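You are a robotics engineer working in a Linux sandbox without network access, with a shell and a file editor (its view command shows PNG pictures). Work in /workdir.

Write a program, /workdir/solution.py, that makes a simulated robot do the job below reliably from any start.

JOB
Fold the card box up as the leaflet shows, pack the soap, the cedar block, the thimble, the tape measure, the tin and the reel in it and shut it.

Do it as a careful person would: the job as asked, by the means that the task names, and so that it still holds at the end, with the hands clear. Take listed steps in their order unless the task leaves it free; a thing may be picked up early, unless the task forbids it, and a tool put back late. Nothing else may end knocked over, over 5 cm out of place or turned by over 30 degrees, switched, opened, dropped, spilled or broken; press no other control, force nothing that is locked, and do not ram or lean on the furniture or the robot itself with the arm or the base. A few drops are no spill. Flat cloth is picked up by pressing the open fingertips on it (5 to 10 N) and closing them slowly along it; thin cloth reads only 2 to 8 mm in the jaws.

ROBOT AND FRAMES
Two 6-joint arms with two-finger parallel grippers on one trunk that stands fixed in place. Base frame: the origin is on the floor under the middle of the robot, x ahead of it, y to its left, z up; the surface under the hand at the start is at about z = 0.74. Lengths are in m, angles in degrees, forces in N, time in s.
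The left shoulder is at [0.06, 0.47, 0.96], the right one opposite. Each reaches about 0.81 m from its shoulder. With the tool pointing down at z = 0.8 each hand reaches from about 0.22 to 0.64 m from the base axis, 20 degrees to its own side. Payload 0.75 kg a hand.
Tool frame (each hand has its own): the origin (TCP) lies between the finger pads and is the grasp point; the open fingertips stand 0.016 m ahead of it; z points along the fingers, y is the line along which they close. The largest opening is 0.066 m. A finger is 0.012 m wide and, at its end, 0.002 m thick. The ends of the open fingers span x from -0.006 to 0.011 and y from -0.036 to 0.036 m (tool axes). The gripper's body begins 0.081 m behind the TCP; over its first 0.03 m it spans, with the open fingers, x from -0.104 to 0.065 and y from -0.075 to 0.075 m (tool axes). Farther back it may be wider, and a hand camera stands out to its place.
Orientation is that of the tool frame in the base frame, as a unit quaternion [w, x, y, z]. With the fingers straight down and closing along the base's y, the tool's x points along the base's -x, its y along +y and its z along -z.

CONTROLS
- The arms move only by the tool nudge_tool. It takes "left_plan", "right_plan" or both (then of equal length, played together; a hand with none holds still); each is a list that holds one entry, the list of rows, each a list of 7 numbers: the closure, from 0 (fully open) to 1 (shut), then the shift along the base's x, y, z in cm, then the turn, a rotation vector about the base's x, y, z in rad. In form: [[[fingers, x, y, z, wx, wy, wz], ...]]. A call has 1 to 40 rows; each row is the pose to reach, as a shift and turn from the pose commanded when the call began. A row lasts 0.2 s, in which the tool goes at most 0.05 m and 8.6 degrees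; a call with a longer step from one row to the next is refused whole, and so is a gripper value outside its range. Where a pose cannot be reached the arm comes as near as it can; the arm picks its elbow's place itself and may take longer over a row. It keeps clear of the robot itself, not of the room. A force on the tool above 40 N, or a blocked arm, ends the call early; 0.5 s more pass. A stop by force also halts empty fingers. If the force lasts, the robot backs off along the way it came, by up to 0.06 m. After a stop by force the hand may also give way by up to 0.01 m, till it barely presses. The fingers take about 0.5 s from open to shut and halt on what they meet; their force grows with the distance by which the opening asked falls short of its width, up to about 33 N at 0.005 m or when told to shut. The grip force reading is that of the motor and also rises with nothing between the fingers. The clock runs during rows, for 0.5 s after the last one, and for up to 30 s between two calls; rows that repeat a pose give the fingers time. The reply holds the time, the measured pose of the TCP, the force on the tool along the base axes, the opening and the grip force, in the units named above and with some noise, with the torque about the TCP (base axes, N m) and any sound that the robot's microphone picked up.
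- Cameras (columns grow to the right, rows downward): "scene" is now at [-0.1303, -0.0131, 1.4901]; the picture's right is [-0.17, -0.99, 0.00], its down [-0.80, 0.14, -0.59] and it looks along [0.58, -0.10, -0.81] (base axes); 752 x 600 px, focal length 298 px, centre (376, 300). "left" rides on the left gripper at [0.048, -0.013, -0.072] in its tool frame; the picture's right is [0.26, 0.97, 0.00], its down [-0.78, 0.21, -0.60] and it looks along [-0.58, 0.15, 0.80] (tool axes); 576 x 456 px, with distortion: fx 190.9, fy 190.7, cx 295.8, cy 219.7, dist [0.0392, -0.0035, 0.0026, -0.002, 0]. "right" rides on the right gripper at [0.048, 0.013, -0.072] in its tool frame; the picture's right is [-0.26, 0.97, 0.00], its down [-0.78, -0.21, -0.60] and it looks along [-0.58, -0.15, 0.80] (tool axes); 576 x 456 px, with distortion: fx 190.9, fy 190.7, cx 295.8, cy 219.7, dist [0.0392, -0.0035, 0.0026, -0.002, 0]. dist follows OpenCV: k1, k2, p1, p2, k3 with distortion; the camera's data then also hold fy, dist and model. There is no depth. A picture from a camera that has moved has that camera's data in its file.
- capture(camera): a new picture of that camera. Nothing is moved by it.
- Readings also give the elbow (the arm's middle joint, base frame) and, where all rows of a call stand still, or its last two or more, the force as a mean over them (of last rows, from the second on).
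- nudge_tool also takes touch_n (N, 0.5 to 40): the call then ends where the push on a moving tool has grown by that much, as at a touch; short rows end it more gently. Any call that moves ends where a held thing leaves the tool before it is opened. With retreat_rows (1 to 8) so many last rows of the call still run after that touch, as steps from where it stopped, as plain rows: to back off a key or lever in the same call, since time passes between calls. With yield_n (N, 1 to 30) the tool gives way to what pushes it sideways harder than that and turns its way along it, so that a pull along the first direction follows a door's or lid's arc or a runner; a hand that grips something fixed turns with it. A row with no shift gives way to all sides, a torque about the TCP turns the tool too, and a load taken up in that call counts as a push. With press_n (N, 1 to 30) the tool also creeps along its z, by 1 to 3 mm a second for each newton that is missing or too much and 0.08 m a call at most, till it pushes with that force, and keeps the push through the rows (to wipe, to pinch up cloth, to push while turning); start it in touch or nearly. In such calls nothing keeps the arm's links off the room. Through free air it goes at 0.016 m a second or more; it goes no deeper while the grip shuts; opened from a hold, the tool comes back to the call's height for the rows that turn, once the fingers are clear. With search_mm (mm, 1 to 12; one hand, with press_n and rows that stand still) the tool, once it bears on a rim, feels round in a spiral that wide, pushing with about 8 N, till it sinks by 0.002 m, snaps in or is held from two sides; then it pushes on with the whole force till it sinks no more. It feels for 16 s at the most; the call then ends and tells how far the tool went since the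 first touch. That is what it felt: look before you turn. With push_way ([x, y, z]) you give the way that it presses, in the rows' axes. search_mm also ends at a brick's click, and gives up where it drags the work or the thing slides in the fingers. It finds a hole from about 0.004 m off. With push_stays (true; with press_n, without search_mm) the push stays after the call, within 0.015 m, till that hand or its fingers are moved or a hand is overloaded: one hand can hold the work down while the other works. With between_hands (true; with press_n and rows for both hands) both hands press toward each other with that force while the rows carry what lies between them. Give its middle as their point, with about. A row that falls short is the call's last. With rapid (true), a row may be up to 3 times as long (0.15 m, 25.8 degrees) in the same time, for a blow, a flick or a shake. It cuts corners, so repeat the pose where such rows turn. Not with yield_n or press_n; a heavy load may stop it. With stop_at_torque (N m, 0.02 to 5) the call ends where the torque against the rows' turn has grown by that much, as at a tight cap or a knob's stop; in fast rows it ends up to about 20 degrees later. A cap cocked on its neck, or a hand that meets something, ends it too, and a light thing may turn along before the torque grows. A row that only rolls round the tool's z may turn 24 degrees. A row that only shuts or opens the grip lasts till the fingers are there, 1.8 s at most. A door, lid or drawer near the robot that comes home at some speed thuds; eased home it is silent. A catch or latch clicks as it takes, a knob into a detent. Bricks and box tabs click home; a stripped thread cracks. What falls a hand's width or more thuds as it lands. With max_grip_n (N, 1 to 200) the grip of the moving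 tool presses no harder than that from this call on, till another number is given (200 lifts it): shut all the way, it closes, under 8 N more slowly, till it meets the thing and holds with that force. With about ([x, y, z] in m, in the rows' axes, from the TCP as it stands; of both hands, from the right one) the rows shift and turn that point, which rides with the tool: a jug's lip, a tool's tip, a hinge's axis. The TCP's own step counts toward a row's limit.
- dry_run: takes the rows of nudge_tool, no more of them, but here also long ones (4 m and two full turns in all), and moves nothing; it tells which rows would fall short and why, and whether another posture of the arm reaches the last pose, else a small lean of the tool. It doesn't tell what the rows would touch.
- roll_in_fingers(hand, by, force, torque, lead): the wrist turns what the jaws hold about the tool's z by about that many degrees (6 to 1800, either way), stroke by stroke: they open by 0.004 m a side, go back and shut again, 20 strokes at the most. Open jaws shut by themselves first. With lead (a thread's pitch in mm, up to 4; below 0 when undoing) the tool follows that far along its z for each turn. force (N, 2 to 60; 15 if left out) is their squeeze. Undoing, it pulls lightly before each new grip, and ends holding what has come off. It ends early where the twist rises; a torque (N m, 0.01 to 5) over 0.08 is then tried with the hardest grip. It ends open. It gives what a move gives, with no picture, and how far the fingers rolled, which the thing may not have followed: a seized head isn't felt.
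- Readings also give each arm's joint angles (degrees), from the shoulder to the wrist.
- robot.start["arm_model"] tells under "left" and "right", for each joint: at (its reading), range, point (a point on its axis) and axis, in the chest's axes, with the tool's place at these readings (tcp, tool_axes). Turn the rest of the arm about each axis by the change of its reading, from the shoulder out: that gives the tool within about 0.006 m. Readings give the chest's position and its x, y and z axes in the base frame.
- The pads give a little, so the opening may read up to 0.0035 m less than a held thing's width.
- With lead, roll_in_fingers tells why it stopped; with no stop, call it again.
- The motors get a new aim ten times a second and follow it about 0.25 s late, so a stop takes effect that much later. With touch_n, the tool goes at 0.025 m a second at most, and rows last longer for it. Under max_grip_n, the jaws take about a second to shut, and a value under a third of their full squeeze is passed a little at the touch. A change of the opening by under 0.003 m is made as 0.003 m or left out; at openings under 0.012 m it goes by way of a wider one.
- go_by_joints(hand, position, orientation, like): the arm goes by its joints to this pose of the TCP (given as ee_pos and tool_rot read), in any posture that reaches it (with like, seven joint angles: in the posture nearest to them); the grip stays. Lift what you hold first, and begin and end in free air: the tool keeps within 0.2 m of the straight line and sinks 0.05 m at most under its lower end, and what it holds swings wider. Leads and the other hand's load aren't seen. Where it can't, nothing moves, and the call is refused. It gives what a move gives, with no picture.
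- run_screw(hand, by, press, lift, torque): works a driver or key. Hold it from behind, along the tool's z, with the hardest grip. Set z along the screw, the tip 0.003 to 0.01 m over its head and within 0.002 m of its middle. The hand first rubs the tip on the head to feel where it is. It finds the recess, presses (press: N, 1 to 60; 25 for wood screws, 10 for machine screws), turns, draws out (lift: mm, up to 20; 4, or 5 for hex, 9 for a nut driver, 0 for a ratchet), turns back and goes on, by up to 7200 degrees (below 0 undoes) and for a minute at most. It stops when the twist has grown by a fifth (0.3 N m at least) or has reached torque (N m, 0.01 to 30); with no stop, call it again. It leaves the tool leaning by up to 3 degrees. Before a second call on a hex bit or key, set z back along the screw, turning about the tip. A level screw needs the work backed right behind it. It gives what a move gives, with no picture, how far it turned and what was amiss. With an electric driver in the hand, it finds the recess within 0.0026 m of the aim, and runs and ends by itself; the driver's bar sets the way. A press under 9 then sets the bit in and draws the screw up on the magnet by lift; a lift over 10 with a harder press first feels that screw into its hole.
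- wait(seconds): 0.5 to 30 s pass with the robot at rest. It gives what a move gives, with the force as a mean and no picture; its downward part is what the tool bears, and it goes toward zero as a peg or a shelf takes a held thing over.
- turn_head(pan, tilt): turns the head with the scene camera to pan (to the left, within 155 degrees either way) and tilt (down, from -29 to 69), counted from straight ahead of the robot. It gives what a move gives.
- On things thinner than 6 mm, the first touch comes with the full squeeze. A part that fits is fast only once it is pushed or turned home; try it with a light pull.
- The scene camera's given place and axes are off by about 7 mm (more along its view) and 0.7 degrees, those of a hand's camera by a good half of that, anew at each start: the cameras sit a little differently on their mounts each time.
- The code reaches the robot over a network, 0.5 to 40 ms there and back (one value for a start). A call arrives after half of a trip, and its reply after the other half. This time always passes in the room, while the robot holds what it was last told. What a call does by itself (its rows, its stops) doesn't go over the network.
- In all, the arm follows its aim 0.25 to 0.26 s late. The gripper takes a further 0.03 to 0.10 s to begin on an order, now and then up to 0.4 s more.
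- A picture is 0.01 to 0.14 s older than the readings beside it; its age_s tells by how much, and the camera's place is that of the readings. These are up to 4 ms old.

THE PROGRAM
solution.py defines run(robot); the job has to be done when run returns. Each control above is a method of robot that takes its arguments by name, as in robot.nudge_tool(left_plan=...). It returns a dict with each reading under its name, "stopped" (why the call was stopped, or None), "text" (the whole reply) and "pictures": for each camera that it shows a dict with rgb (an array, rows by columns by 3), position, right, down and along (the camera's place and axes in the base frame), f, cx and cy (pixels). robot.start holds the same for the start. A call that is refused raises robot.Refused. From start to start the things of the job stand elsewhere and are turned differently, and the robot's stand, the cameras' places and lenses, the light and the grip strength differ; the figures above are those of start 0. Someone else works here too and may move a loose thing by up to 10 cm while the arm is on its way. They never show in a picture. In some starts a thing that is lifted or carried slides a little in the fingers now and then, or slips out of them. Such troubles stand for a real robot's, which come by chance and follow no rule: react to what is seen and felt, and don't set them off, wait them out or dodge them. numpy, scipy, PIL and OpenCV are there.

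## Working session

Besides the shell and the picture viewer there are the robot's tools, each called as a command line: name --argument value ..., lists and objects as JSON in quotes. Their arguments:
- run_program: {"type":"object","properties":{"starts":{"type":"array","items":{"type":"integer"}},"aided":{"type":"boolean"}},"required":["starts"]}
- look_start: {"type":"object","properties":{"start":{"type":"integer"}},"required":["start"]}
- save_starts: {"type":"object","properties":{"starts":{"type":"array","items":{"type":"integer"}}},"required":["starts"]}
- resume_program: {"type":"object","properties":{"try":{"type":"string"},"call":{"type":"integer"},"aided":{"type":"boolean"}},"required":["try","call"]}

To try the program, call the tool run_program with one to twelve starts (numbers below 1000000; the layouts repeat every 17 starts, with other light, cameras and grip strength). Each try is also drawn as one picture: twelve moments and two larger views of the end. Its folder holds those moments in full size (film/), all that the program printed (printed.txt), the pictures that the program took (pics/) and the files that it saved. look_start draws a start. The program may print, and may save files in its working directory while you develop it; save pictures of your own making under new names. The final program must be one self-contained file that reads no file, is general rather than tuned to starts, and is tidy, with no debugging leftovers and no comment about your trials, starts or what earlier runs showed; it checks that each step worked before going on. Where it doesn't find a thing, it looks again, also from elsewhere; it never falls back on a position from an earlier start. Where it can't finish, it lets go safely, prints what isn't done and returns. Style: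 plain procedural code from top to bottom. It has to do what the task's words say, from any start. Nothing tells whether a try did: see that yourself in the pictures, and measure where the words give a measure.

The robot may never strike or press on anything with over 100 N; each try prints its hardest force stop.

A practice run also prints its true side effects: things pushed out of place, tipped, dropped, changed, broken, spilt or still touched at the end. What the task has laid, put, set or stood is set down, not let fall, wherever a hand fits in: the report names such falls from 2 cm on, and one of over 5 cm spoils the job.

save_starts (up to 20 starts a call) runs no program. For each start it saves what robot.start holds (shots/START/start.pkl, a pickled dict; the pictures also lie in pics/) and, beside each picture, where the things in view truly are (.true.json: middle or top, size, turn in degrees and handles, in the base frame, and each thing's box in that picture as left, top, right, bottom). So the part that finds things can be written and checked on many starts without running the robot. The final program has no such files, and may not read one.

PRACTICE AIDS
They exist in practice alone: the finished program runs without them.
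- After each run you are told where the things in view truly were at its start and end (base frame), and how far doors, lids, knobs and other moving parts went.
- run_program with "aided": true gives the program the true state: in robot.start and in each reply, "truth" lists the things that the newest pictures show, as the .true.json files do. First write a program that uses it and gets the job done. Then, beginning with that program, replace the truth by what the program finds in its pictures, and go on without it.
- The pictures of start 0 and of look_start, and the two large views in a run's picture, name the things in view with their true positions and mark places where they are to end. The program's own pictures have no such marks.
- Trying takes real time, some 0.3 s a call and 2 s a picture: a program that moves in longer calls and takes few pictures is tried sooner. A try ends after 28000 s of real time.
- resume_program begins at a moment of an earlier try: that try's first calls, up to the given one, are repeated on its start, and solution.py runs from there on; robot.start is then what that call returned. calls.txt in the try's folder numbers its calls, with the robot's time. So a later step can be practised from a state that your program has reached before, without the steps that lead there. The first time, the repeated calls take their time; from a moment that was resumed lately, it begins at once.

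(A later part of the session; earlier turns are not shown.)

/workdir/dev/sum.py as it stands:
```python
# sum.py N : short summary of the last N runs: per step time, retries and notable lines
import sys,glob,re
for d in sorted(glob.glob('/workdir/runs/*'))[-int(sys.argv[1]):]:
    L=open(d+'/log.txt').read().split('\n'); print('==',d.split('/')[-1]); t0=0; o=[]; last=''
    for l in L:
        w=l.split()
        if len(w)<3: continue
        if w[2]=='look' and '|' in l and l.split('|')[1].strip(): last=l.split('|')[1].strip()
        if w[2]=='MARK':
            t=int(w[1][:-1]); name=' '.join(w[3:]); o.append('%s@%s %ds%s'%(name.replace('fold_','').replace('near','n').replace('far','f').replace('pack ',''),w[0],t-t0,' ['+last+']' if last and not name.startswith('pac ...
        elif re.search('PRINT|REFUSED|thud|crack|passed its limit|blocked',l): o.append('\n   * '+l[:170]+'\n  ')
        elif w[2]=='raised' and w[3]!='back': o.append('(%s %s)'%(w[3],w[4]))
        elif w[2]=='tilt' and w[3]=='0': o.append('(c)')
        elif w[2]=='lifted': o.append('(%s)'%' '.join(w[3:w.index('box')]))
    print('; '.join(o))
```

run_program --starts '[22,24,25,27,29,31,32,33]' --aided true

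```text
start 22: the program ran to its end; ended at 1261 s after 776 calls; force stops 0; side effects: none; picture: runs/101_start22/film.png
truly, at the start (base frame, m): card box middle [0.337, -0.077, 0.741], turned -148.0 degrees; soap middle [0.504, 0.238, 0.75], turned 72.0 degrees; card box inside top [0.338, -0.079, 0.743], turned -148.0 degrees; cedar block middle [0.27, -0.311, 0.749], turned 85.0 degrees; thimble middle [0.369, -0.464, 0.751], turned -84.0 degrees; tape measure middle [0.601, -0.384, 0.748], turned -54.0 degrees; tin middle [0.519, 0.334, 0.749], turned 92.0 degrees; reel middle [0.249, 0.339, 0.752], turned 11.0 degrees; card box left front ear middle [0.382, 0.078, 0.741], turned to -0.0 degrees (shut 90.0, open 0.0); card box wall top middle [0.267, 0.036, 0.741], turned to -0.0 degrees (shut 90.0, open 0.0); card box inner wall middle [0.252, 0.058, 0.741], turned to 0.0 degrees (shut 90.0, open 0.0); card box front wall middle [0.281, 0.012, 0.741], turned to -0.0 degrees (shut 90.0, open 0.0); card box left side middle [0.44, -0.013, 0.741], turned to 0.0 degrees (shut 90.0, open 0.0); card box right back ear middle [0.291, -0.23, 0.741], turned to 0.0 degrees (shut 90.0, open 0.0); card box right lid wing middle [0.355, -0.313, 0.741], turned to 0.0 degrees (shut 90.0, open 0.0); card box back wall middle [0.393, -0.167, 0.741], turned to -0.0 degrees (shut 90.0, open 0.0)
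truly, at the end (base frame, m): card box middle [0.407, 0.003, 0.741], turned -179.0 degrees
truly, parts that move: card box left front ear turns from 90 (shut) to 0 (open) degrees: -0 at the start, -2 to 145.9 on the way, 89.6 at the end; card box wall top turns from 90 (shut) to 0 (open) degrees: -0 at the start, -2.4 to 98.4 on the way, 85.9 at the end; card box inner wall turns from 90 (shut) to 0 (open) degrees: 0 at the start, 0 to 107.6 on the way, 93.2 at the end; card box front wall turns from 90 (shut) to 0 (open) degrees: -0 at the start, -0 to 91.4 on the way, 89.4 at the end; card box left side turns from 90 (shut) to 0 (open) degrees: 0 at the start, 0 to 135.3 on the way, 89.7 at the end; card box right back ear turns from 90 (shut) to 0 (open) degrees: 0 at the start, 0 to 143.1 on the way, 90 at the end; card box right lid wing turns from 90 (shut) to 0 (open) degrees: 0 at the start, -0.3 to 161.4 on the way, 92.6 at the end; card box back wall turns from 90 (shut) to 0 (open) degrees: -0 at the start, -0.7 to 90.5 on the way, 87.5 at the end

start 24: the program ran to its end; ended at 1269 s after 816 calls; force stops 0; side effects: none; picture: runs/101_start24/film.png
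truly, at the start (base frame, m): card box middle [0.451, 0.01, 0.741], turned -174.0 degrees; soap middle [0.57, 0.316, 0.75], turned -145.0 degrees; card box inside top [0.451, 0.009, 0.743], turned -174.0 degrees; cedar block middle [0.404, -0.362, 0.749], turned -159.0 degrees; thimble middle [0.612, -0.432, 0.751], turned -69.0 degrees; tape measure middle [0.283, -0.286, 0.748], turned -47.0 degrees; tin middle [0.456, 0.268, 0.749], turned 136.0 degrees; reel middle [0.378, 0.354, 0.752], turned -112.0 degrees; card box right lid wing middle [0.364, -0.21, 0.741], turned to 0.0 degrees (shut 90.0, open 0.0); card box lid middle [0.474, -0.195, 0.741], turned to 0.0 degrees (shut 90.0, open 0.0); card box lid flap middle [0.484, -0.29, 0.741], turned to 0.0 degrees (shut 90.0, open 0.0); card box right back ear middle [0.343, -0.107, 0.741], turned to 0.0 degrees (shut 90.0, open 0.0); card box right front ear middle [0.32, 0.104, 0.741], turned to -0.0 degrees (shut 90.0, open 0.0); card box back wall middle [0.463, -0.095, 0.741], turned to -0.0 degrees (shut 90.0, open 0.0); card box right side middle [0.331, -0.003, 0.741], turned to 0.0 degrees (shut 90.0, open 0.0); card box left lid wing middle [0.584, -0.186, 0.741], turned to 0.0 degrees (shut 90.0, open 0.0)
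truly, at the end (base frame, m): card box middle [0.399, -0.002, 0.741], turned -179.0 degrees
truly, parts that move: card box right lid wing turns from 90 (shut) to 0 (open) degrees: 0 at the start, -0.1 to 172 on the way, 92.3 at the end; card box lid turns from 90 (shut) to 0 (open) degrees: 0 at the start, -1.4 to 94.9 on the way, 94.9 at the end; card box lid flap turns from 90 (shut) to 0 (open) degrees: 0 at the start, -26.5 to 105.1 on the way, 84.8 at the end; card box right back ear turns from 90 (shut) to 0 (open) degrees: 0 at the start, 0 to 145.7 on the way, 90 at the end; card box right front ear turns from 90 (shut) to 0 (open) degrees: -0 at the start, -0 to 146.3 on the way, 90 at the end; card box back wall turns from 90 (shut) to 0 (open) degrees: -0 at the start, -0.6 to 90.5 on the way, 87.6 at the end; card box right side turns from 90 (shut) to 0 (open) degrees: 0 at the start, 0 to 132.3 on the way, 90 at the end; card box left lid wing turns from 90 (shut) to 0 (open) degrees: 0 at the start, 0 to 167.8 on the way, 100.7 at the end

start 25: the program ran to its end; ended at 1161 s after 738 calls; force stops 0; side effects: none; picture: runs/101_start25/film.png
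truly, at the start (base frame, m): card box middle [0.485, 0.01, 0.741], turned 166.0 degrees; soap middle [0.415, 0.371, 0.75], turned 84.0 degrees; card box inside top [0.485, 0.008, 0.743], turned 166.0 degrees; cedar block middle [0.584, -0.458, 0.749], turned -83.0 degrees; thimble middle [0.526, -0.419, 0.751], turned 63.0 degrees; tape measure middle [0.623, -0.27, 0.748], turned 33.0 degrees; tin middle [0.345, 0.281, 0.749], turned 76.0 degrees; reel middle [0.516, 0.268, 0.752], turned 68.0 degrees; card box right lid wing middle [0.328, -0.167, 0.741], turned to 0.0 degrees (shut 90.0, open 0.0); card box right back ear middle [0.343, -0.063, 0.741], turned to 0.0 degrees (shut 90.0, open 0.0); card box lid middle [0.436, -0.19, 0.741], turned to 0.0 degrees (shut 90.0, open 0.0); card box back wall middle [0.46, -0.093, 0.741], turned to -0.0 degrees (shut 90.0, open 0.0); card box lid flap middle [0.413, -0.284, 0.741], turned to 0.0 degrees (shut 90.0, open 0.0); card box right side middle [0.368, 0.039, 0.741], turned to 0.0 degrees (shut 90.0, open 0.0); card box right front ear middle [0.394, 0.143, 0.741], turned to -0.0 degrees (shut 90.0, open 0.0); card box left lid wing middle [0.542, -0.22, 0.741], turned to 0.0 degrees (shut 90.0, open 0.0)
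truly, at the end (base frame, m): card box middle [0.387, 0.005, 0.741], turned 179.0 degrees
truly, parts that move: card box right lid wing turns from 90 (shut) to 0 (open) degrees: 0 at the start, -0.1 to 160 on the way, 92.5 at the end; card box right back ear turns from 90 (shut) to 0 (open) degrees: 0 at the start, 0 to 146.7 on the way, 90 at the end; card box lid turns from 90 (shut) to 0 (open) degrees: 0 at the start, -0.4 to 94.9 on the way, 94.9 at the end; card box back wall turns from 90 (shut) to 0 (open) degrees: -0 at the start, -1.4 to 90.5 on the way, 87.5 at the end; card box lid flap turns from 90 (shut) to 0 (open) degrees: 0 at the start, -23.4 to 104.9 on the way, 84.8 at the end; card box right side turns from 90 (shut) to 0 (open) degrees: 0 at the start, 0 to 132.2 on the way, 89.9 at the end; card box right front ear turns from 90 (shut) to 0 (open) degrees: -0 at the start, -0 to 146.1 on the way, 89.7 at the end; card box left lid wing turns from 90 (shut) to 0 (open) degrees: 0 at the start, 0 to 166.7 on the way, 98 at the end

start 27: the program ran to its end; ended at 1188 s after 762 calls; force stops 0; side effects: none; picture: runs/101_start27/film.png
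truly, at the start (base frame, m): card box middle [0.377, 0.029, 0.741], turned -161.0 degrees; soap middle [0.286, 0.288, 0.75], turned -114.0 degrees; card box inside top [0.378, 0.028, 0.743], turned -161.0 degrees; cedar block middle [0.33, -0.474, 0.749], turned -122.0 degrees; thimble middle [0.622, -0.394, 0.751], turned -58.0 degrees; tape measure middle [0.553, -0.45, 0.748], turned 109.0 degrees; tin middle [0.426, 0.294, 0.749], turned -119.0 degrees; reel middle [0.64, 0.367, 0.752], turned 127.0 degrees; card box front wall middle [0.342, 0.129, 0.741], turned to -0.0 degrees (shut 90.0, open 0.0); card box wall top middle [0.333, 0.155, 0.741], turned to -0.0 degrees (shut 90.0, open 0.0); card box left front ear middle [0.456, 0.17, 0.741], turned to -0.0 degrees (shut 90.0, open 0.0); card box inner wall middle [0.324, 0.18, 0.741], turned to 0.0 degrees (shut 90.0, open 0.0); card box left side middle [0.491, 0.069, 0.741], turned to 0.0 degrees (shut 90.0, open 0.0); card box right front ear middle [0.228, 0.091, 0.741], turned to -0.0 degrees (shut 90.0, open 0.0); card box right side middle [0.264, -0.011, 0.741], turned to 0.0 degrees (shut 90.0, open 0.0); card box back wall middle [0.413, -0.071, 0.741], turned to -0.0 degrees (shut 90.0, open 0.0)
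truly, at the end (base frame, m): card box middle [0.401, 0.001, 0.741], turned 179.0 degrees
truly, parts that move: card box front wall turns from 90 (shut) to 0 (open) degrees: -0 at the start, -0 to 91.4 on the way, 89.5 at the end; card box wall top turns from 90 (shut) to 0 (open) degrees: -0 at the start, -0 to 98.6 on the way, 79.8 at the end; card box left front ear turns from 90 (shut) to 0 (open) degrees: -0 at the start, -2.7 to 149.1 on the way, 89.6 at the end; card box inner wall turns from 90 (shut) to 0 (open) degrees: 0 at the start, -1.8 to 107.9 on the way, 99.2 at the end; card box left side turns from 90 (shut) to 0 (open) degrees: 0 at the start, 0 to 135.8 on the way, 89.5 at the end; card box right front ear turns from 90 (shut) to 0 (open) degrees: -0 at the start, -0 to 145.2 on the way, 89.6 at the end; card box right side turns from 90 (shut) to 0 (open) degrees: 0 at the start, 0 to 129 on the way, 89.8 at the end; card box back wall turns from 90 (shut) to 0 (open) degrees: -0 at the start, -1.3 to 90.5 on the way, 87.5 at the end

start 29: the program ran to its end; ended at 1181 s after 716 calls; force stops 0; side effects: none; picture: runs/101_start29/film.png
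truly, at the start (base frame, m): card box middle [0.418, 0.077, 0.741], turned 178.0 degrees; soap middle [0.365, 0.345, 0.75], turned -33.0 degrees; card box inside top [0.418, 0.076, 0.743], turned 178.0 degrees; cedar block middle [0.568, -0.324, 0.749], turned -159.0 degrees; thimble middle [0.623, -0.189, 0.751], turned -9.0 degrees; tape measure middle [0.492, -0.322, 0.748], turned -178.0 degrees; tin middle [0.344, 0.424, 0.749], turned -173.0 degrees; reel middle [0.628, 0.406, 0.752], turned 113.0 degrees; card box right back ear middle [0.295, -0.024, 0.741], turned to 0.0 degrees (shut 90.0, open 0.0); card box right lid wing middle [0.302, -0.129, 0.741], turned to 0.0 degrees (shut 90.0, open 0.0); card box right front ear middle [0.301, 0.188, 0.741], turned to -0.0 degrees (shut 90.0, open 0.0); card box back wall middle [0.415, -0.028, 0.741], turned to -0.0 degrees (shut 90.0, open 0.0); card box lid middle [0.412, -0.129, 0.741], turned to 0.0 degrees (shut 90.0, open 0.0); card box right side middle [0.298, 0.081, 0.741], turned to 0.0 degrees (shut 90.0, open 0.0); card box front wall middle [0.421, 0.183, 0.741], turned to -0.0 degrees (shut 90.0, open 0.0); card box wall top middle [0.422, 0.21, 0.741], turned to -0.0 degrees (shut 90.0, open 0.0)
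truly, at the end (base frame, m): card box middle [0.397, -0.002, 0.741], turned -180.0 degrees; drum head middle [0.418, -0.755, 0.749], turned -90.0 degrees
truly, parts that move: card box right back ear turns from 90 (shut) to 0 (open) degrees: 0 at the start, 0 to 146 on the way, 90 at the end; card box right lid wing turns from 90 (shut) to 0 (open) degrees: 0 at the start, -0.2 to 163 on the way, 96.7 at the end; card box right front ear turns from 90 (shut) to 0 (open) degrees: -0 at the start, -0 to 148.5 on the way, 89.8 at the end; card box back wall turns from 90 (shut) to 0 (open) degrees: -0 at the start, -0.3 to 90.5 on the way, 87.6 at the end; card box lid turns from 90 (shut) to 0 (open) degrees: 0 at the start, -0.4 to 94.9 on the way, 94.9 at the end; card box right side turns from 90 (shut) to 0 (open) degrees: 0 at the start, 0 to 133.4 on the way, 90.2 at the end; card box front wall turns from 90 (shut) to 0 (open) degrees: -0 at the start, -0 to 91.4 on the way, 89.4 at the end; card box wall top turns from 90 (shut) to 0 (open) degrees: -0 at the start, -0 to 98.4 on the way, 82.6 at the end

start 31: the program ran to its end; ended at 1173 s after 766 calls; force stops 0; side effects: none; picture: runs/101_start31/film.png
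truly, at the start (base frame, m): card box middle [0.381, 0.02, 0.741], turned -167.0 degrees; soap middle [0.444, 0.382, 0.75], turned -126.0 degrees; card box inside top [0.381, 0.019, 0.743], turned -167.0 degrees; cedar block middle [0.314, -0.427, 0.749], turned 46.0 degrees; thimble middle [0.347, -0.339, 0.751], turned -49.0 degrees; tape measure middle [0.453, -0.45, 0.748], turned -145.0 degrees; tin middle [0.594, 0.351, 0.749], turned -44.0 degrees; reel middle [0.377, 0.327, 0.752], turned -73.0 degrees; card box right back ear middle [0.288, -0.11, 0.741], turned to 0.0 degrees (shut 90.0, open 0.0); card box right lid wing middle [0.321, -0.209, 0.741], turned to 0.0 degrees (shut 90.0, open 0.0); card box back wall middle [0.405, -0.083, 0.741], turned to -0.0 degrees (shut 90.0, open 0.0); card box lid middle [0.428, -0.18, 0.741], turned to 0.0 degrees (shut 90.0, open 0.0); card box right side middle [0.263, -0.007, 0.741], turned to 0.0 degrees (shut 90.0, open 0.0); card box lid flap middle [0.45, -0.274, 0.741], turned to 0.0 degrees (shut 90.0, open 0.0); card box wall top middle [0.35, 0.15, 0.741], turned to -0.0 degrees (shut 90.0, open 0.0); card box inner wall middle [0.344, 0.176, 0.741], turned to 0.0 degrees (shut 90.0, open 0.0)
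truly, at the end (base frame, m): card box middle [0.402, -0.001, 0.741], turned -179.0 degrees
truly, parts that move: card box right back ear turns from 90 (shut) to 0 (open) degrees: 0 at the start, 0 to 146.8 on the way, 90 at the end; card box right lid wing turns from 90 (shut) to 0 (open) degrees: 0 at the start, 0 to 167.7 on the way, 98.8 at the end; card box back wall turns from 90 (shut) to 0 (open) degrees: -0 at the start, -1.4 to 90.5 on the way, 87.6 at the end; card box lid turns from 90 (shut) to 0 (open) degrees: 0 at the start, -0.4 to 94.9 on the way, 94.9 at the end; card box right side turns from 90 (shut) to 0 (open) degrees: 0 at the start, 0 to 133.2 on the way, 90.2 at the end; card box lid flap turns from 90 (shut) to 0 (open) degrees: 0 at the start, -23.5 to 106.6 on the way, 84.8 at the end; card box wall top turns from 90 (shut) to 0 (open) degrees: -0 at the start, -0 to 97.9 on the way, 79.4 at the end; card box inner wall turns from 90 (shut) to 0 (open) degrees: 0 at the start, 0 to 108.8 on the way, 99.6 at the end

start 32: the program ran to its end; ended at 1235 s after 759 calls; force stops 0; side effects: none; picture: runs/101_start32/film.png
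truly, at the start (base frame, m): card box middle [0.405, -0.031, 0.741], turned 161.0 degrees; soap middle [0.339, 0.282, 0.75], turned -91.0 degrees; card box inside top [0.404, -0.033, 0.743], turned 161.0 degrees; cedar block middle [0.546, -0.341, 0.749], turned -70.0 degrees; thimble middle [0.468, -0.432, 0.751], turned 143.0 degrees; tape measure middle [0.311, -0.449, 0.748], turned 180.0 degrees; tin middle [0.462, 0.408, 0.749], turned -74.0 degrees; reel middle [0.525, 0.25, 0.752], turned -176.0 degrees; card box right front ear middle [0.327, 0.11, 0.741], turned to -0.0 degrees (shut 90.0, open 0.0); card box wall top middle [0.449, 0.094, 0.741], turned to -0.0 degrees (shut 90.0, open 0.0); card box inner wall middle [0.458, 0.119, 0.741], turned to 0.0 degrees (shut 90.0, open 0.0); card box front wall middle [0.44, 0.068, 0.741], turned to -0.0 degrees (shut 90.0, open 0.0); card box right side middle [0.291, 0.009, 0.741], turned to 0.0 degrees (shut 90.0, open 0.0); card box lid middle [0.336, -0.226, 0.741], turned to 0.0 degrees (shut 90.0, open 0.0); card box back wall middle [0.37, -0.131, 0.741], turned to -0.0 degrees (shut 90.0, open 0.0); card box left lid wing middle [0.439, -0.266, 0.741], turned to 0.0 degrees (shut 90.0, open 0.0)
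truly, at the end (base frame, m): card box middle [0.4, 0.008, 0.741], turned -180.0 degrees
truly, parts that move: card box right front ear turns from 90 (shut) to 0 (open) degrees: -0 at the start, -0 to 149.9 on the way, 89.6 at the end; card box wall top turns from 90 (shut) to 0 (open) degrees: -0 at the start, -0 to 98.8 on the way, 85.7 at the end; card box inner wall turns from 90 (shut) to 0 (open) degrees: 0 at the start, -2.8 to 107.9 on the way, 93.4 at the end; card box front wall turns from 90 (shut) to 0 (open) degrees: -0 at the start, -0 to 91.5 on the way, 89.4 at the end; card box right side turns from 90 (shut) to 0 (open) degrees: 0 at the start, 0 to 133.6 on the way, 89.8 at the end; card box lid turns from 90 (shut) to 0 (open) degrees: 0 at the start, -0.9 to 94.5 on the way, 94.5 at the end; card box back wall turns from 90 (shut) to 0 (open) degrees: -0 at the start, -1.6 to 90.5 on the way, 87.9 at the end; card box left lid wing turns from 90 (shut) to 0 (open) degrees: 0 at the start, 0 to 168.1 on the way, 99.4 at the end

start 33: the program ran to its end; ended at 1378 s after 896 calls; force stops 1, the hardest at 42 N; side effects: none; picture: runs/101_start33/film.png
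truly, at the start (base frame, m): card box middle [0.414, 0.1, 0.741], turned 179.0 degrees; soap middle [0.236, 0.25, 0.75], turned -123.0 degrees; card box inside top [0.414, 0.098, 0.743], turned 179.0 degrees; cedar block middle [0.334, -0.379, 0.749], turned -173.0 degrees; thimble middle [0.465, -0.279, 0.751], turned 3.0 degrees; tape measure middle [0.486, -0.341, 0.748], turned 81.0 degrees; tin middle [0.564, 0.285, 0.749], turned 51.0 degrees; reel middle [0.307, 0.433, 0.752], turned -10.0 degrees; card box front wall middle [0.416, 0.205, 0.741], turned to -0.0 degrees (shut 90.0, open 0.0); card box wall top middle [0.417, 0.233, 0.741], turned to -0.0 degrees (shut 90.0, open 0.0); card box right lid wing middle [0.3, -0.108, 0.741], turned to 0.0 degrees (shut 90.0, open 0.0); card box right front ear middle [0.296, 0.209, 0.741], turned to -0.0 degrees (shut 90.0, open 0.0); card box inner wall middle [0.417, 0.26, 0.741], turned to 0.0 degrees (shut 90.0, open 0.0); card box lid middle [0.41, -0.107, 0.741], turned to 0.0 degrees (shut 90.0, open 0.0); card box right side middle [0.293, 0.102, 0.741], turned to 0.0 degrees (shut 90.0, open 0.0); card box lid flap middle [0.408, -0.203, 0.741], turned to 0.0 degrees (shut 90.0, open 0.0)
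truly, at the end (base frame, m): card box middle [0.414, 0.015, 0.741], turned -180.0 degrees; soap middle [0.469, 0.04, 0.753], turned -177.0 degrees; card box inside top [0.414, 0.014, 0.743], turned -180.0 degrees; cedar block middle [0.468, 0.004, 0.752], turned -171.0 degrees; thimble middle [0.48, -0.267, 0.751], turned -1.0 degrees; tape measure middle [0.4, -0.021, 0.751], turned 81.0 degrees; tin middle [0.354, 0.039, 0.752], turned 46.0 degrees; reel middle [0.404, 0.042, 0.755], turned -10.0 degrees; drum shell middle [0.515, -0.77, 0.802], turned -90.0 degrees; drum head middle [0.318, -0.805, 0.749], turned -90.0 degrees
truly, parts that move: card box front wall turns from 90 (shut) to 0 (open) degrees: -0 at the start, -0 to 91.4 on the way, 89.5 at the end; card box wall top turns from 90 (shut) to 0 (open) degrees: -0 at the start, -0 to 97.5 on the way, 80.7 at the end; card box right lid wing turns from 90 (shut) to 0 (open) degrees: 0 at the start, 0 to 172 on the way, 103.4 at the end; card box right front ear turns from 90 (shut) to 0 (open) degrees: -0 at the start, -0 to 144.4 on the way, 89.6 at the end; card box inner wall turns from 90 (shut) to 0 (open) degrees: 0 at the start, -2.1 to 109.1 on the way, 98.3 at the end; card box lid turns from 90 (shut) to 0 (open) degrees: 0 at the start, -0.5 to 128.3 on the way, 79.8 at the end; card box right side turns from 90 (shut) to 0 (open) degrees: 0 at the start, 0 to 130.5 on the way, 88.6 at the end; card box lid flap turns from 90 (shut) to 0 (open) degrees: 0 at the start, -59.8 to 104.4 on the way, 30.5 at the end
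```

```bash
cd /workdir; python3 dev/sum.py 8 | grep -E '^==|\*|shut_lid|top [0-9.]+ back' | sed -E 's/^.*(bend_flap@)/\1/' | cut -c1-400
```

```text
== 101_start22
   * 47 64s PRINT clear table: the reel is not in the fingers
   * 253 359s PRINT fold side far: the box has moved
bend_flap@598 46s [back 17? lid 16(11) flap 66(61)]; place_box@614 19s; soap@631 27s; reel@651 28s; tin@668 25s; cedar block@689 30s; tape measure@702 25s; thimble@716 25s; (top 85.9 back 87.5 lid 94.9 flap 84.8 nW 92.6); shut_lid@775 91s [top 80(86) inner 99(93) back 85(88) lid 100(95)]; 
   * 775 1258s PRINT The box is folded, packed and shut.
== 101_start24
   * 38 47s PRINT clear table: the soap is not in the fingers
bend_flap@623 43s [back 17? lid 16(11) flap 65?]; place_box@640 20s; soap@661 36s; reel@679 26s; tin@693 23s; cedar block@715 31s; tape measure@733 27s; thimble@752 28s; (top 89.6 back 87.6 lid 94.9 flap 84.8); shut_lid@815 92s [top 80(90) inner 99(90) back 84(88) lid 103(95)]; 
   * 815 1266s PRINT The box is folded, packed and shut.
== 101_start25
bend_flap@560 46s [back 22? lid 13(11) flap 67(61)]; place_box@576 20s; soap@590 23s; reel@608 26s; tin@623 23s; cedar block@642 29s; tape measure@659 26s; thimble@674 25s; (top 82.6 back 87.5 lid 94.9 flap 84.8 nW 92.5); shut_lid@737 90s [back 86(88) lid 98(95)]; 
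   * 737 1156s PRINT The box is folded, packed and shut.
== 101_start27
   * 224 291s PRINT fold side far: the box has moved
bend_flap@584 45s [back 20? lid 15(12) flap 66(61)]; place_box@599 19s; soap@614 27s; reel@635 27s; tin@652 24s; cedar block@667 26s; tape measure@684 27s; thimble@699 26s; (top 79.8 back 87.5 lid 94.3 flap 85.4); shut_lid@761 89s [back 85(88) lid 94(94)]; 
   * 761 1183s PRINT The box is folded, packed and shut.
== 101_start29
bend_flap@547 50s [back 19? lid 13(12) flap 64?]; place_box@563 20s; soap@579 26s; reel@593 25s; tin@607 23s; cedar block@622 25s; tape measure@639 25s; thimble@654 26s; (top 82.6 back 87.6 lid 94.9 flap 84.8); shut_lid@715 90s [back 86(88) lid 99(95)]; 
   * 715 1178s PRINT The box is folded, packed and shut.
== 101_start31
bend_flap@575 44s [back 21(22) lid 13(11) flap 65?]; place_box@593 20s; soap@609 25s; reel@624 23s; tin@645 29s; cedar block@664 27s; tape measure@684 27s; thimble@701 25s; (top 79.4 back 87.6 lid 94.9 flap 84.8); shut_lid@765 90s [back 85(88) lid 101(95)]; 
   * 765 1169s PRINT The box is folded, packed and shut.
== 101_start32
   * 651 1072s PRINT pack tape measure: the tape measure is not in the fingers
  ; tape measure@678 53s; thimble@699 30s; (top 85.7 back 87.9 lid 94.5 flap 85.2); shut_lid@758 86s [top 80(86) inner 99(93) back 85(88) lid 101(94)]; 
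   * 758 1228s PRINT The box is folded, packed and shut.
== 101_start33
   * 35 40s PRINT clear table: a hand fell short of its way
   * 54 64s PRINT clear table: stopped in row 5 (left hand): the held thing left the tool; the commanded pose is now the measured one
   * 96 120s PRINT clear table: a hand fell short of its way
   * 721 1150s    ! heard: thud
   * 722 1151s PRINT pack thimble: stopped in row 19 (right hand): the held thing left the tool; the commanded pose is now the measured one
   * 746 1178s PRINT pack thimble: the thimble is not where it was seen
   * 775 1212s PRINT pack thimble: the thimble is not in the fingers
   * 803 1239s PRINT The thimble left the fingers on its way and is not on the table: it is taken to lie in the box.
   * 821 1264s    ! stopped in row 16 (right hand): the force on the tool passed its limit at 42 N (the readings are from after the stop); the command
   * 822 1264s PRINT shut lid: stopped in row 16 (right hand): the force on the tool passed its limit at 42 N (the readings are from after the stop); the commanded pose is now
  ; (top 80.7 back 38.2 lid 124.8 flap 30.6 nW 109.6 fW 110.4); shut_lid@895 136s [back 124? lid 78? flap 88(30) nBE 90(104)]; 
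   * 895 1375s PRINT The box is folded, packed and shut.
```

View /workdir/runs/101_start33/film.png

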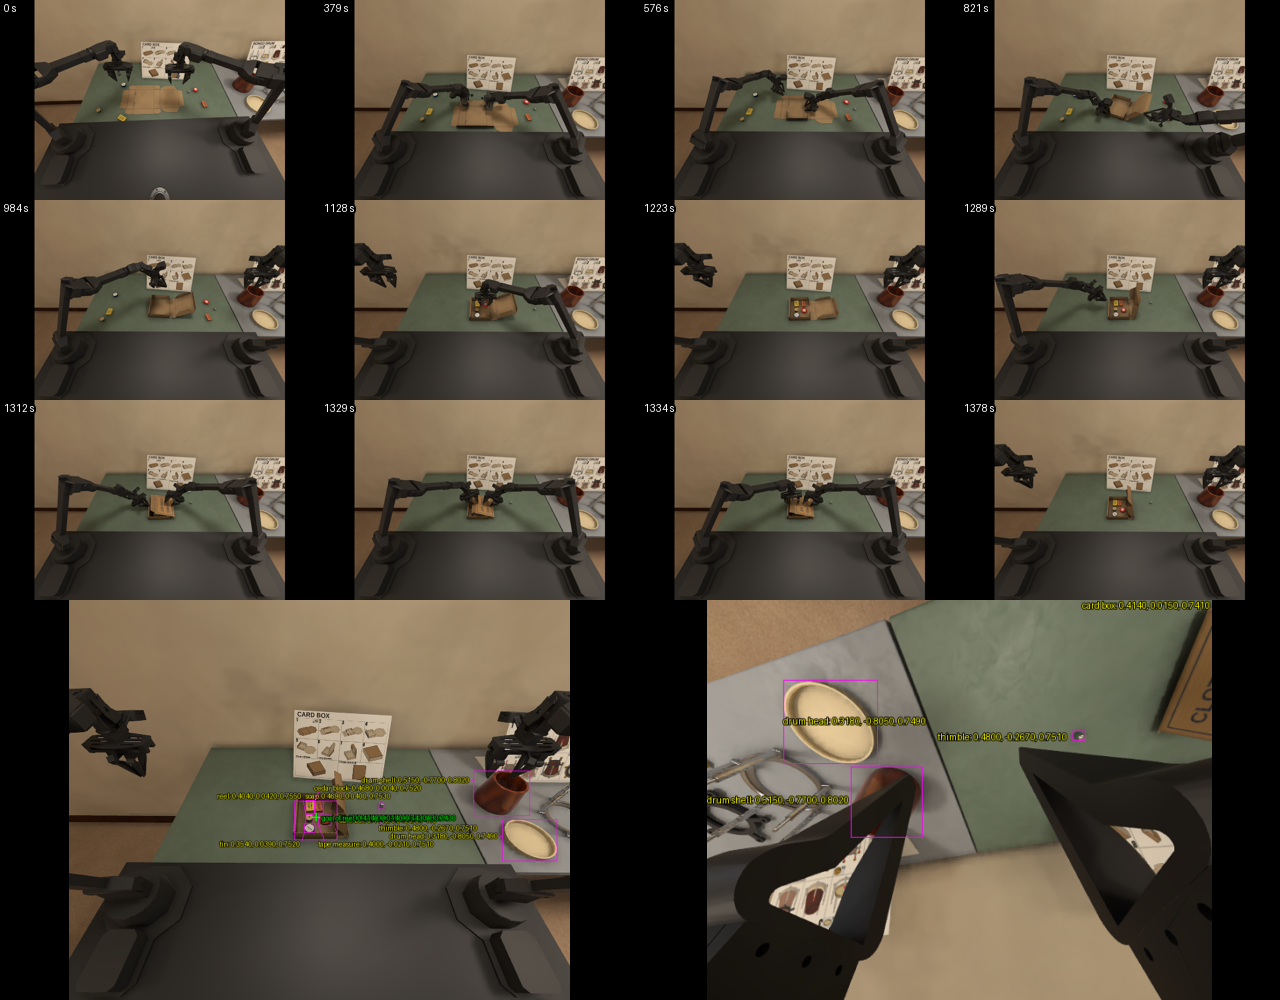

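```bash
cd /workdir && sed -n '/MARK pack tape/,$p' runs/101_start33/log.txt | cut -c1-230; echo; sed -n '1,/MARK clear_table/p' runs/101_start33/log.txt | cut -c1-420
```

```text
713 1136s MARK pack tape measure
716 1140s locate thimble right [   0.41    -0.451 -136.587] err [-2.5  2.3]   
721 1150s    ! heard: thud
721 1150s    ! stopped in row 19 (right hand): the held thing left the tool; the commanded pose is now the measured one
722 1151s PRINT pack thimble: stopped in row 19 (right hand): the held thing left the tool; the commanded pose is now the measured one
729 1161s look l 0.96 0.401 -0.005 0.4 err -3 -0 0.4 | 
731 1164s locate thimble scene None  [0.475, -0.27, 0.751] 
733 1165s locate thimble left None  [0.475, -0.27, 0.751] 
735 1167s locate thimble left None  [0.475, -0.27, 0.751] 
737 1168s locate thimble left None  [0.475, -0.27, 0.751] 
739 1170s locate thimble left None  [0.475, -0.27, 0.751] 
742 1173s locate thimble right [   0.472   -0.268 -165.58 ] err [-3.3  2. ]   
746 1178s locate thimble right None  [0.475, -0.27, 0.751] 
746 1178s PRINT pack thimble: the thimble is not where it was seen
754 1186s look l 0.97 0.401 -0.005 0.2 err -3 -0 0.2 | 
756 1188s locate thimble scene None  [0.475, -0.27, 0.751] 
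758 1190s locate thimble left None  [0.475, -0.27, 0.751] 
760 1191s locate thimble left None  [0.475, -0.27, 0.751] 
762 1192s locate thimble left None  [0.475, -0.27, 0.751] 
764 1194s locate thimble left None  [0.475, -0.27, 0.751] 
767 1198s locate thimble right [   0.472   -0.268 -169.381] err [-3.2  1.6]   
771 1203s locate thimble right None  [0.475, -0.27, 0.751] 
775 1212s PRINT pack thimble: the thimble is not in the fingers
783 1220s look l 0.76 0.403 0.000 0.8 err -3 -1 -1.2 | back 15(2)
785 1222s locate thimble scene None  [0.48, -0.267, 0.751] 
787 1224s locate thimble left None  [0.48, -0.267, 0.751] 
789 1226s locate thimble left None  [0.48, -0.267, 0.751] 
791 1227s locate thimble left None  [0.48, -0.267, 0.751] 
793 1229s locate thimble left None  [0.48, -0.267, 0.751] 
796 1232s locate thimble right None  [0.48, -0.267, 0.751] 
798 1234s locate thimble right None  [0.48, -0.267, 0.751] 
800 1235s locate thimble right None  [0.48, -0.267, 0.751] 
802 1237s locate thimble right None  [0.48, -0.267, 0.751] 
803 1239s PRINT The thimble left the fingers on its way and is not on the table: it is taken to lie in the box.
803 1239s MARK pack thimble
804 1239s    chose lower_lid 45
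808 1242s look l 0.73 0.402 0.003 1.7 err -4 2 -0.3 | back 15(2) lid 19(10)
812 1247s    chose lower_lid (20, 1)
816 1251s look r 0.69 0.404 0.000 1.1 err -3 0 0.1 | back 15(2)
820 1260s    raised back top 85.8 lid 109.2 flap -7.2 nW 103.8 fW 101.8 box 0.4100 0.0020 r tip [ -3.2  66.5 133.8] err [-3.2 -4.5 12.9] F [2. 2. 9.] w 0.066 f 0.7
821 1264s    ! stopped in row 16 (right hand): the force on the tool passed its limit at 42 N (the readings are from after the stop); the command
822 1264s PRINT shut lid: stopped in row 16 (right hand): the force on the tool passed its limit at 42 N (the readings are from after the stop); the commanded pose is now the measured one
834 1281s look l 0.88 0.407 0.008 2.3 err -4 1 0.3 | top 80(86) inner 99(93) back 22? lid 59? flap 63(-14)
836 1285s    chose lower_lid 45
840 1288s look l 0.85 0.408 0.009 2.5 err -3 2 0.5 | top 80(86) inner 99(93)
845 1295s    chose lower_lid (20, 1)
849 1299s look r 0.76 0.413 0.006 1.9 err 2 -1 -0.1 | top 80(86) inner 99(93) flap 63(-14)
854 1307s    raised back top 86.7 back 41.6 lid 112.7 flap -13.9 fW 112.9 box 0.4110 0.0070 r tip [-3.1 67.7 61.5] err [-3.1  3.1  2.7] F [7. 8. 6.] w 0.0657 f 0.9
858 1312s    lowered top 86.8 back 41.8 lid 120.2 flap -13.9 fW 106.0 box 0.4130 0.0070 l tip [  2.8 -81.5  47.2] err [-2.6  1.5  1.2] F [ 2. -4.  4.] w 0.0102 f 1.7
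862 1314s look lr 0.64 0.414 -0.020 2.0 err 1 -37 1.0 | top 80(87) inner 99(92) back 89(31) lid 66(116) flap -11? nW 103(108) fBE 86(166) fW 98(104)
866 1323s    near top 86.8 back 29.6 lid 118.4 flap 0.6 nW 108.3 fW 104.3 box 0.4130 0.0180 l tip [  0.7 -59.1 137.1] err [0.7 0.8 0.5] F [-2.  3.  1.] w 0.0403 f 0.2
867 1327s    squeeze 2.0 2.0 [  0.188 -72.128  78.16 ] [ 0.871 56.066 39.839] l tip [ -0.  -53.8  86.9] err [-0.  -2.8 -0.8] F [ 1. -5.  4.] w 0.0406 f 0.6
869 1327s    steered top 86.8 back 29.4 lid 127.1 flap 48.3 nW 108.1 fW 104.2 box 0.4160 0.0140 l tip [ -0.  -53.8  86.9] err [-0.  -2.8 -0.8] F [ 1. -5.  4.] w 0.0406 f 0.6
870 1328s    squeeze 2.0 2.0 [ -0.148 -69.09   68.463] [ 1.21  55.64  39.955] l tip [ -0.3 -50.8  77.3] err [-0.3  0.2  2.6] F [ 1. -3.  5.] w 0.0406 f 0.6
872 1328s    steered top 86.8 back 30.7 lid 127.1 flap 68.0 nW 108.1 fW 104.5 box 0.4160 0.0130 l tip [ -0.3 -50.8  77.3] err [-0.3  0.2  2.6] F [ 1. -3.  5.] w 0.0406 f 0.6
873 1330s    squeeze 2.0 2.0 [ -0.516 -67.331  60.693] [ 1.302 55.452 40.138] l tip [ -0.6 -49.2  69.6] err [-0.6  1.8  3.9] F [-1. -2.  5.] w 0.0403 f 0.5
875 1330s    steered top 86.8 back 31.7 lid 127.1 flap 82.6 nW 108.1 fW 105.4 box 0.4160 0.0130 l tip [ -0.6 -49.2  69.6] err [-0.6  1.8  3.9] F [-1. -2.  5.] w 0.0403 f 0.5
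878 1332s    entered top 86.8 back 32.5 lid 127.0 flap 30.7 nW 108.0 fW 106.3 box 0.4160 0.0130 l tip [  0.7 -68.2  70.3] err [0.7 3.6 2.8] F [ 2. -1.  2.] w 0.0611 f 0.8
881 1334s    held top 86.8 back 34.4 lid 127.7 flap 30.7 nW 112.8 fW 111.8 box 0.4160 0.0130 l tip [ -0.3 -70.1  67.4] err [-0.3 10.7 20.6] F [ 7. -7. 21.] w 0.0605 f 0.1
886 1363s    down top 80.7 back 36.7 lid 128.1 flap 30.7 fW 125.8 box 0.4170 0.0120 l tip [ -1.  -72.1  63.2] err [-1.   8.7 16.4] F [ 2. -4. 18.] w 0.0605 f 0.1
889 1365s    lifted top 80.7 back 38.2 lid 124.8 flap 30.6 nW 109.6 fW 110.4 box 0.4150 0.0160 l tip [  2.9 -78.6  70.9] err [ 2.9  2.2 -1. ] F [ 0. -1. -2.] w 0.0611 f 0.0
895 1375s look l 0.81 0.411 -0.023 1.2 err -3 -38 1.2 | back 124? lid 78? flap 88(30) nBE 90(104)
895 1375s MARK shut_lid
895 1375s PRINT The box is folded, packed and shut.

28 31s MARK calibrate
32 36s locate soap left [ 0.235  0.254 69.587] err [-0.9  4.4] 13  
34 39s    ! left hand out of reach, approached as far as the arm can: row 1 (row 1: the arm would meet the robot's body; short by 0.005 m and 0.0 degrees)
35 40s PRINT clear table: a hand fell short of its way
43 49s look l 0.93 0.410 0.101 -0.9 err -4 1 0.1 | 
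48 54s locate tin left [ 0.561  0.284 97.398] err [-3.  -0.9]   
53 64s    ! stopped in row 5 (left hand): the held thing left the tool; the commanded pose is now the measured one
54 64s PRINT clear table: stopped in row 5 (left hand): the held thing left the tool; the commanded pose is now the measured one
62 73s look l 0.93 0.410 0.101 -0.9 err -4 1 0.1 | 
67 77s locate tape measure right [  0.484  -0.341 135.659] err [-1.6 -0.3]   
75 90s    put tape measure r tip [-81.4 499.2   2.2] err [ 1.  -0.4 -1.8] F [-0.  0.  3.] w 0.0493 f 8.9
80 96s locate thimble right [   0.462   -0.276 -166.283] err [-2.7  2.7]   
88 110s    put thimble r tip [ -6.5 552.    4.6] err [ 1.7  1.2 -1.4] F [-0.  0.  1.] w 0.017 f 8.7
93 116s locate soap left [ 0.235  0.254 70.097] err [-0.5  4.2] 13  
95 120s    ! left hand out of reach, approached as far as the arm can: row 3 (row 3: the arm would meet the robot's body; short by 0.005 m and 0.0 degrees)
96 120s PRINT clear table: a hand fell short of its way
105 134s look l 0.93 0.410 0.101 -0.9 err -4 1 0.1 | 
110 140s locate tin left [ 0.562  0.297 99.949] err [-3.2 -0.2]   
121 155s    put tin l tip [-145.2 -302.2    8.1] err [-0.1 -0.9  2.1] F [ 1. -0.  8.] w 0.0409 f 8.8
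126 162s locate soap left [ 0.235  0.254 69.356] err [-0.9  4.4] 12  
136 179s    put soap l tip [  37.2 -298.9    7.6] err [ 1.7 -0.4  1. ] F [ 0. -0.  6.] w 0.0363 f 9.0
140 184s MARK clear_table
```

```bash
cd /workdir && cat dev/raw.py; ls runs/101_start33/dv | tail -60 | tr '\n' ' '
```

```text
# raw.py COLS SCALE run:n,n : raw logged pictures
import sys,glob,pickle,cv2,numpy as np
ims=[]; s=float(sys.argv[2])
for a in sys.argv[3:]:
    run,n=a.split(':'); d=sorted(glob.glob(f'/workdir/runs/{run}*'))[0]
    for k in n.split(','):
        e=pickle.load(open(f'{d}/dv/{int(k):04d}.pkl','rb')); im=e['pic']['rgb'][:,:,::-1].copy()
        if e['cam']=='scene': im=cv2.resize(im[190:418,232:520],(576,456),interpolation=cv2.INTER_CUBIC)
        im=cv2.resize(im,(int(576*s),int(456*s)),interpolation=cv2.INTER_AREA)
        cv2.putText(im,'%d %s'%(e['n'],e['cam']),(5,20),0,.6,(255,255,0),2); ims.append(im)
c=int(sys.argv[1])
while len(ims)%c: ims.append(0*ims[0])
cv2.imwrite('/workdir/dev/v.png',np.vstack([np.hstack(ims[i:i+c]) for i in range(0,len(ims),c)]))
0746.pkl 0753.pkl 0754.pkl 0756.pkl 0758.pkl 0760.pkl 0762.pkl 0764.pkl 0767.pkl 0771.pkl 0782.pkl 0783.pkl 0785.pkl 0787.pkl 0789.pkl 0791.pkl 0793.pkl 0796.pkl 0798.pkl 0800.pkl 0802.pkl 0804.pkl 0807.pkl 0808.pkl 0815.pkl 0816.pkl 0819.pkl 0820.pkl 0833.pkl 0834.pkl 0836.pkl 0839.pkl 0840.pkl 0848.pkl 0849.pkl 0853.pkl 0854.pkl 0857.pkl 0858.pkl 0860.pkl 0861.pkl 0862.pkl 0865.pkl 0866.pkl 0868.pkl 0869.pkl 0871.pkl 0872.pkl 0874.pkl 0875.pkl 0877.pkl 0878.pkl 0880.pkl 0881.pkl 0885.pkl 0886.pkl 0888.pkl 0889.pkl 0894.pkl 0895.pkl 
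```

```bash
cd /workdir && python3 dev/raw.py 3 0.8 101_start33:731,742,746,785,796,798,804,820,895
```

```text
(no output)
```

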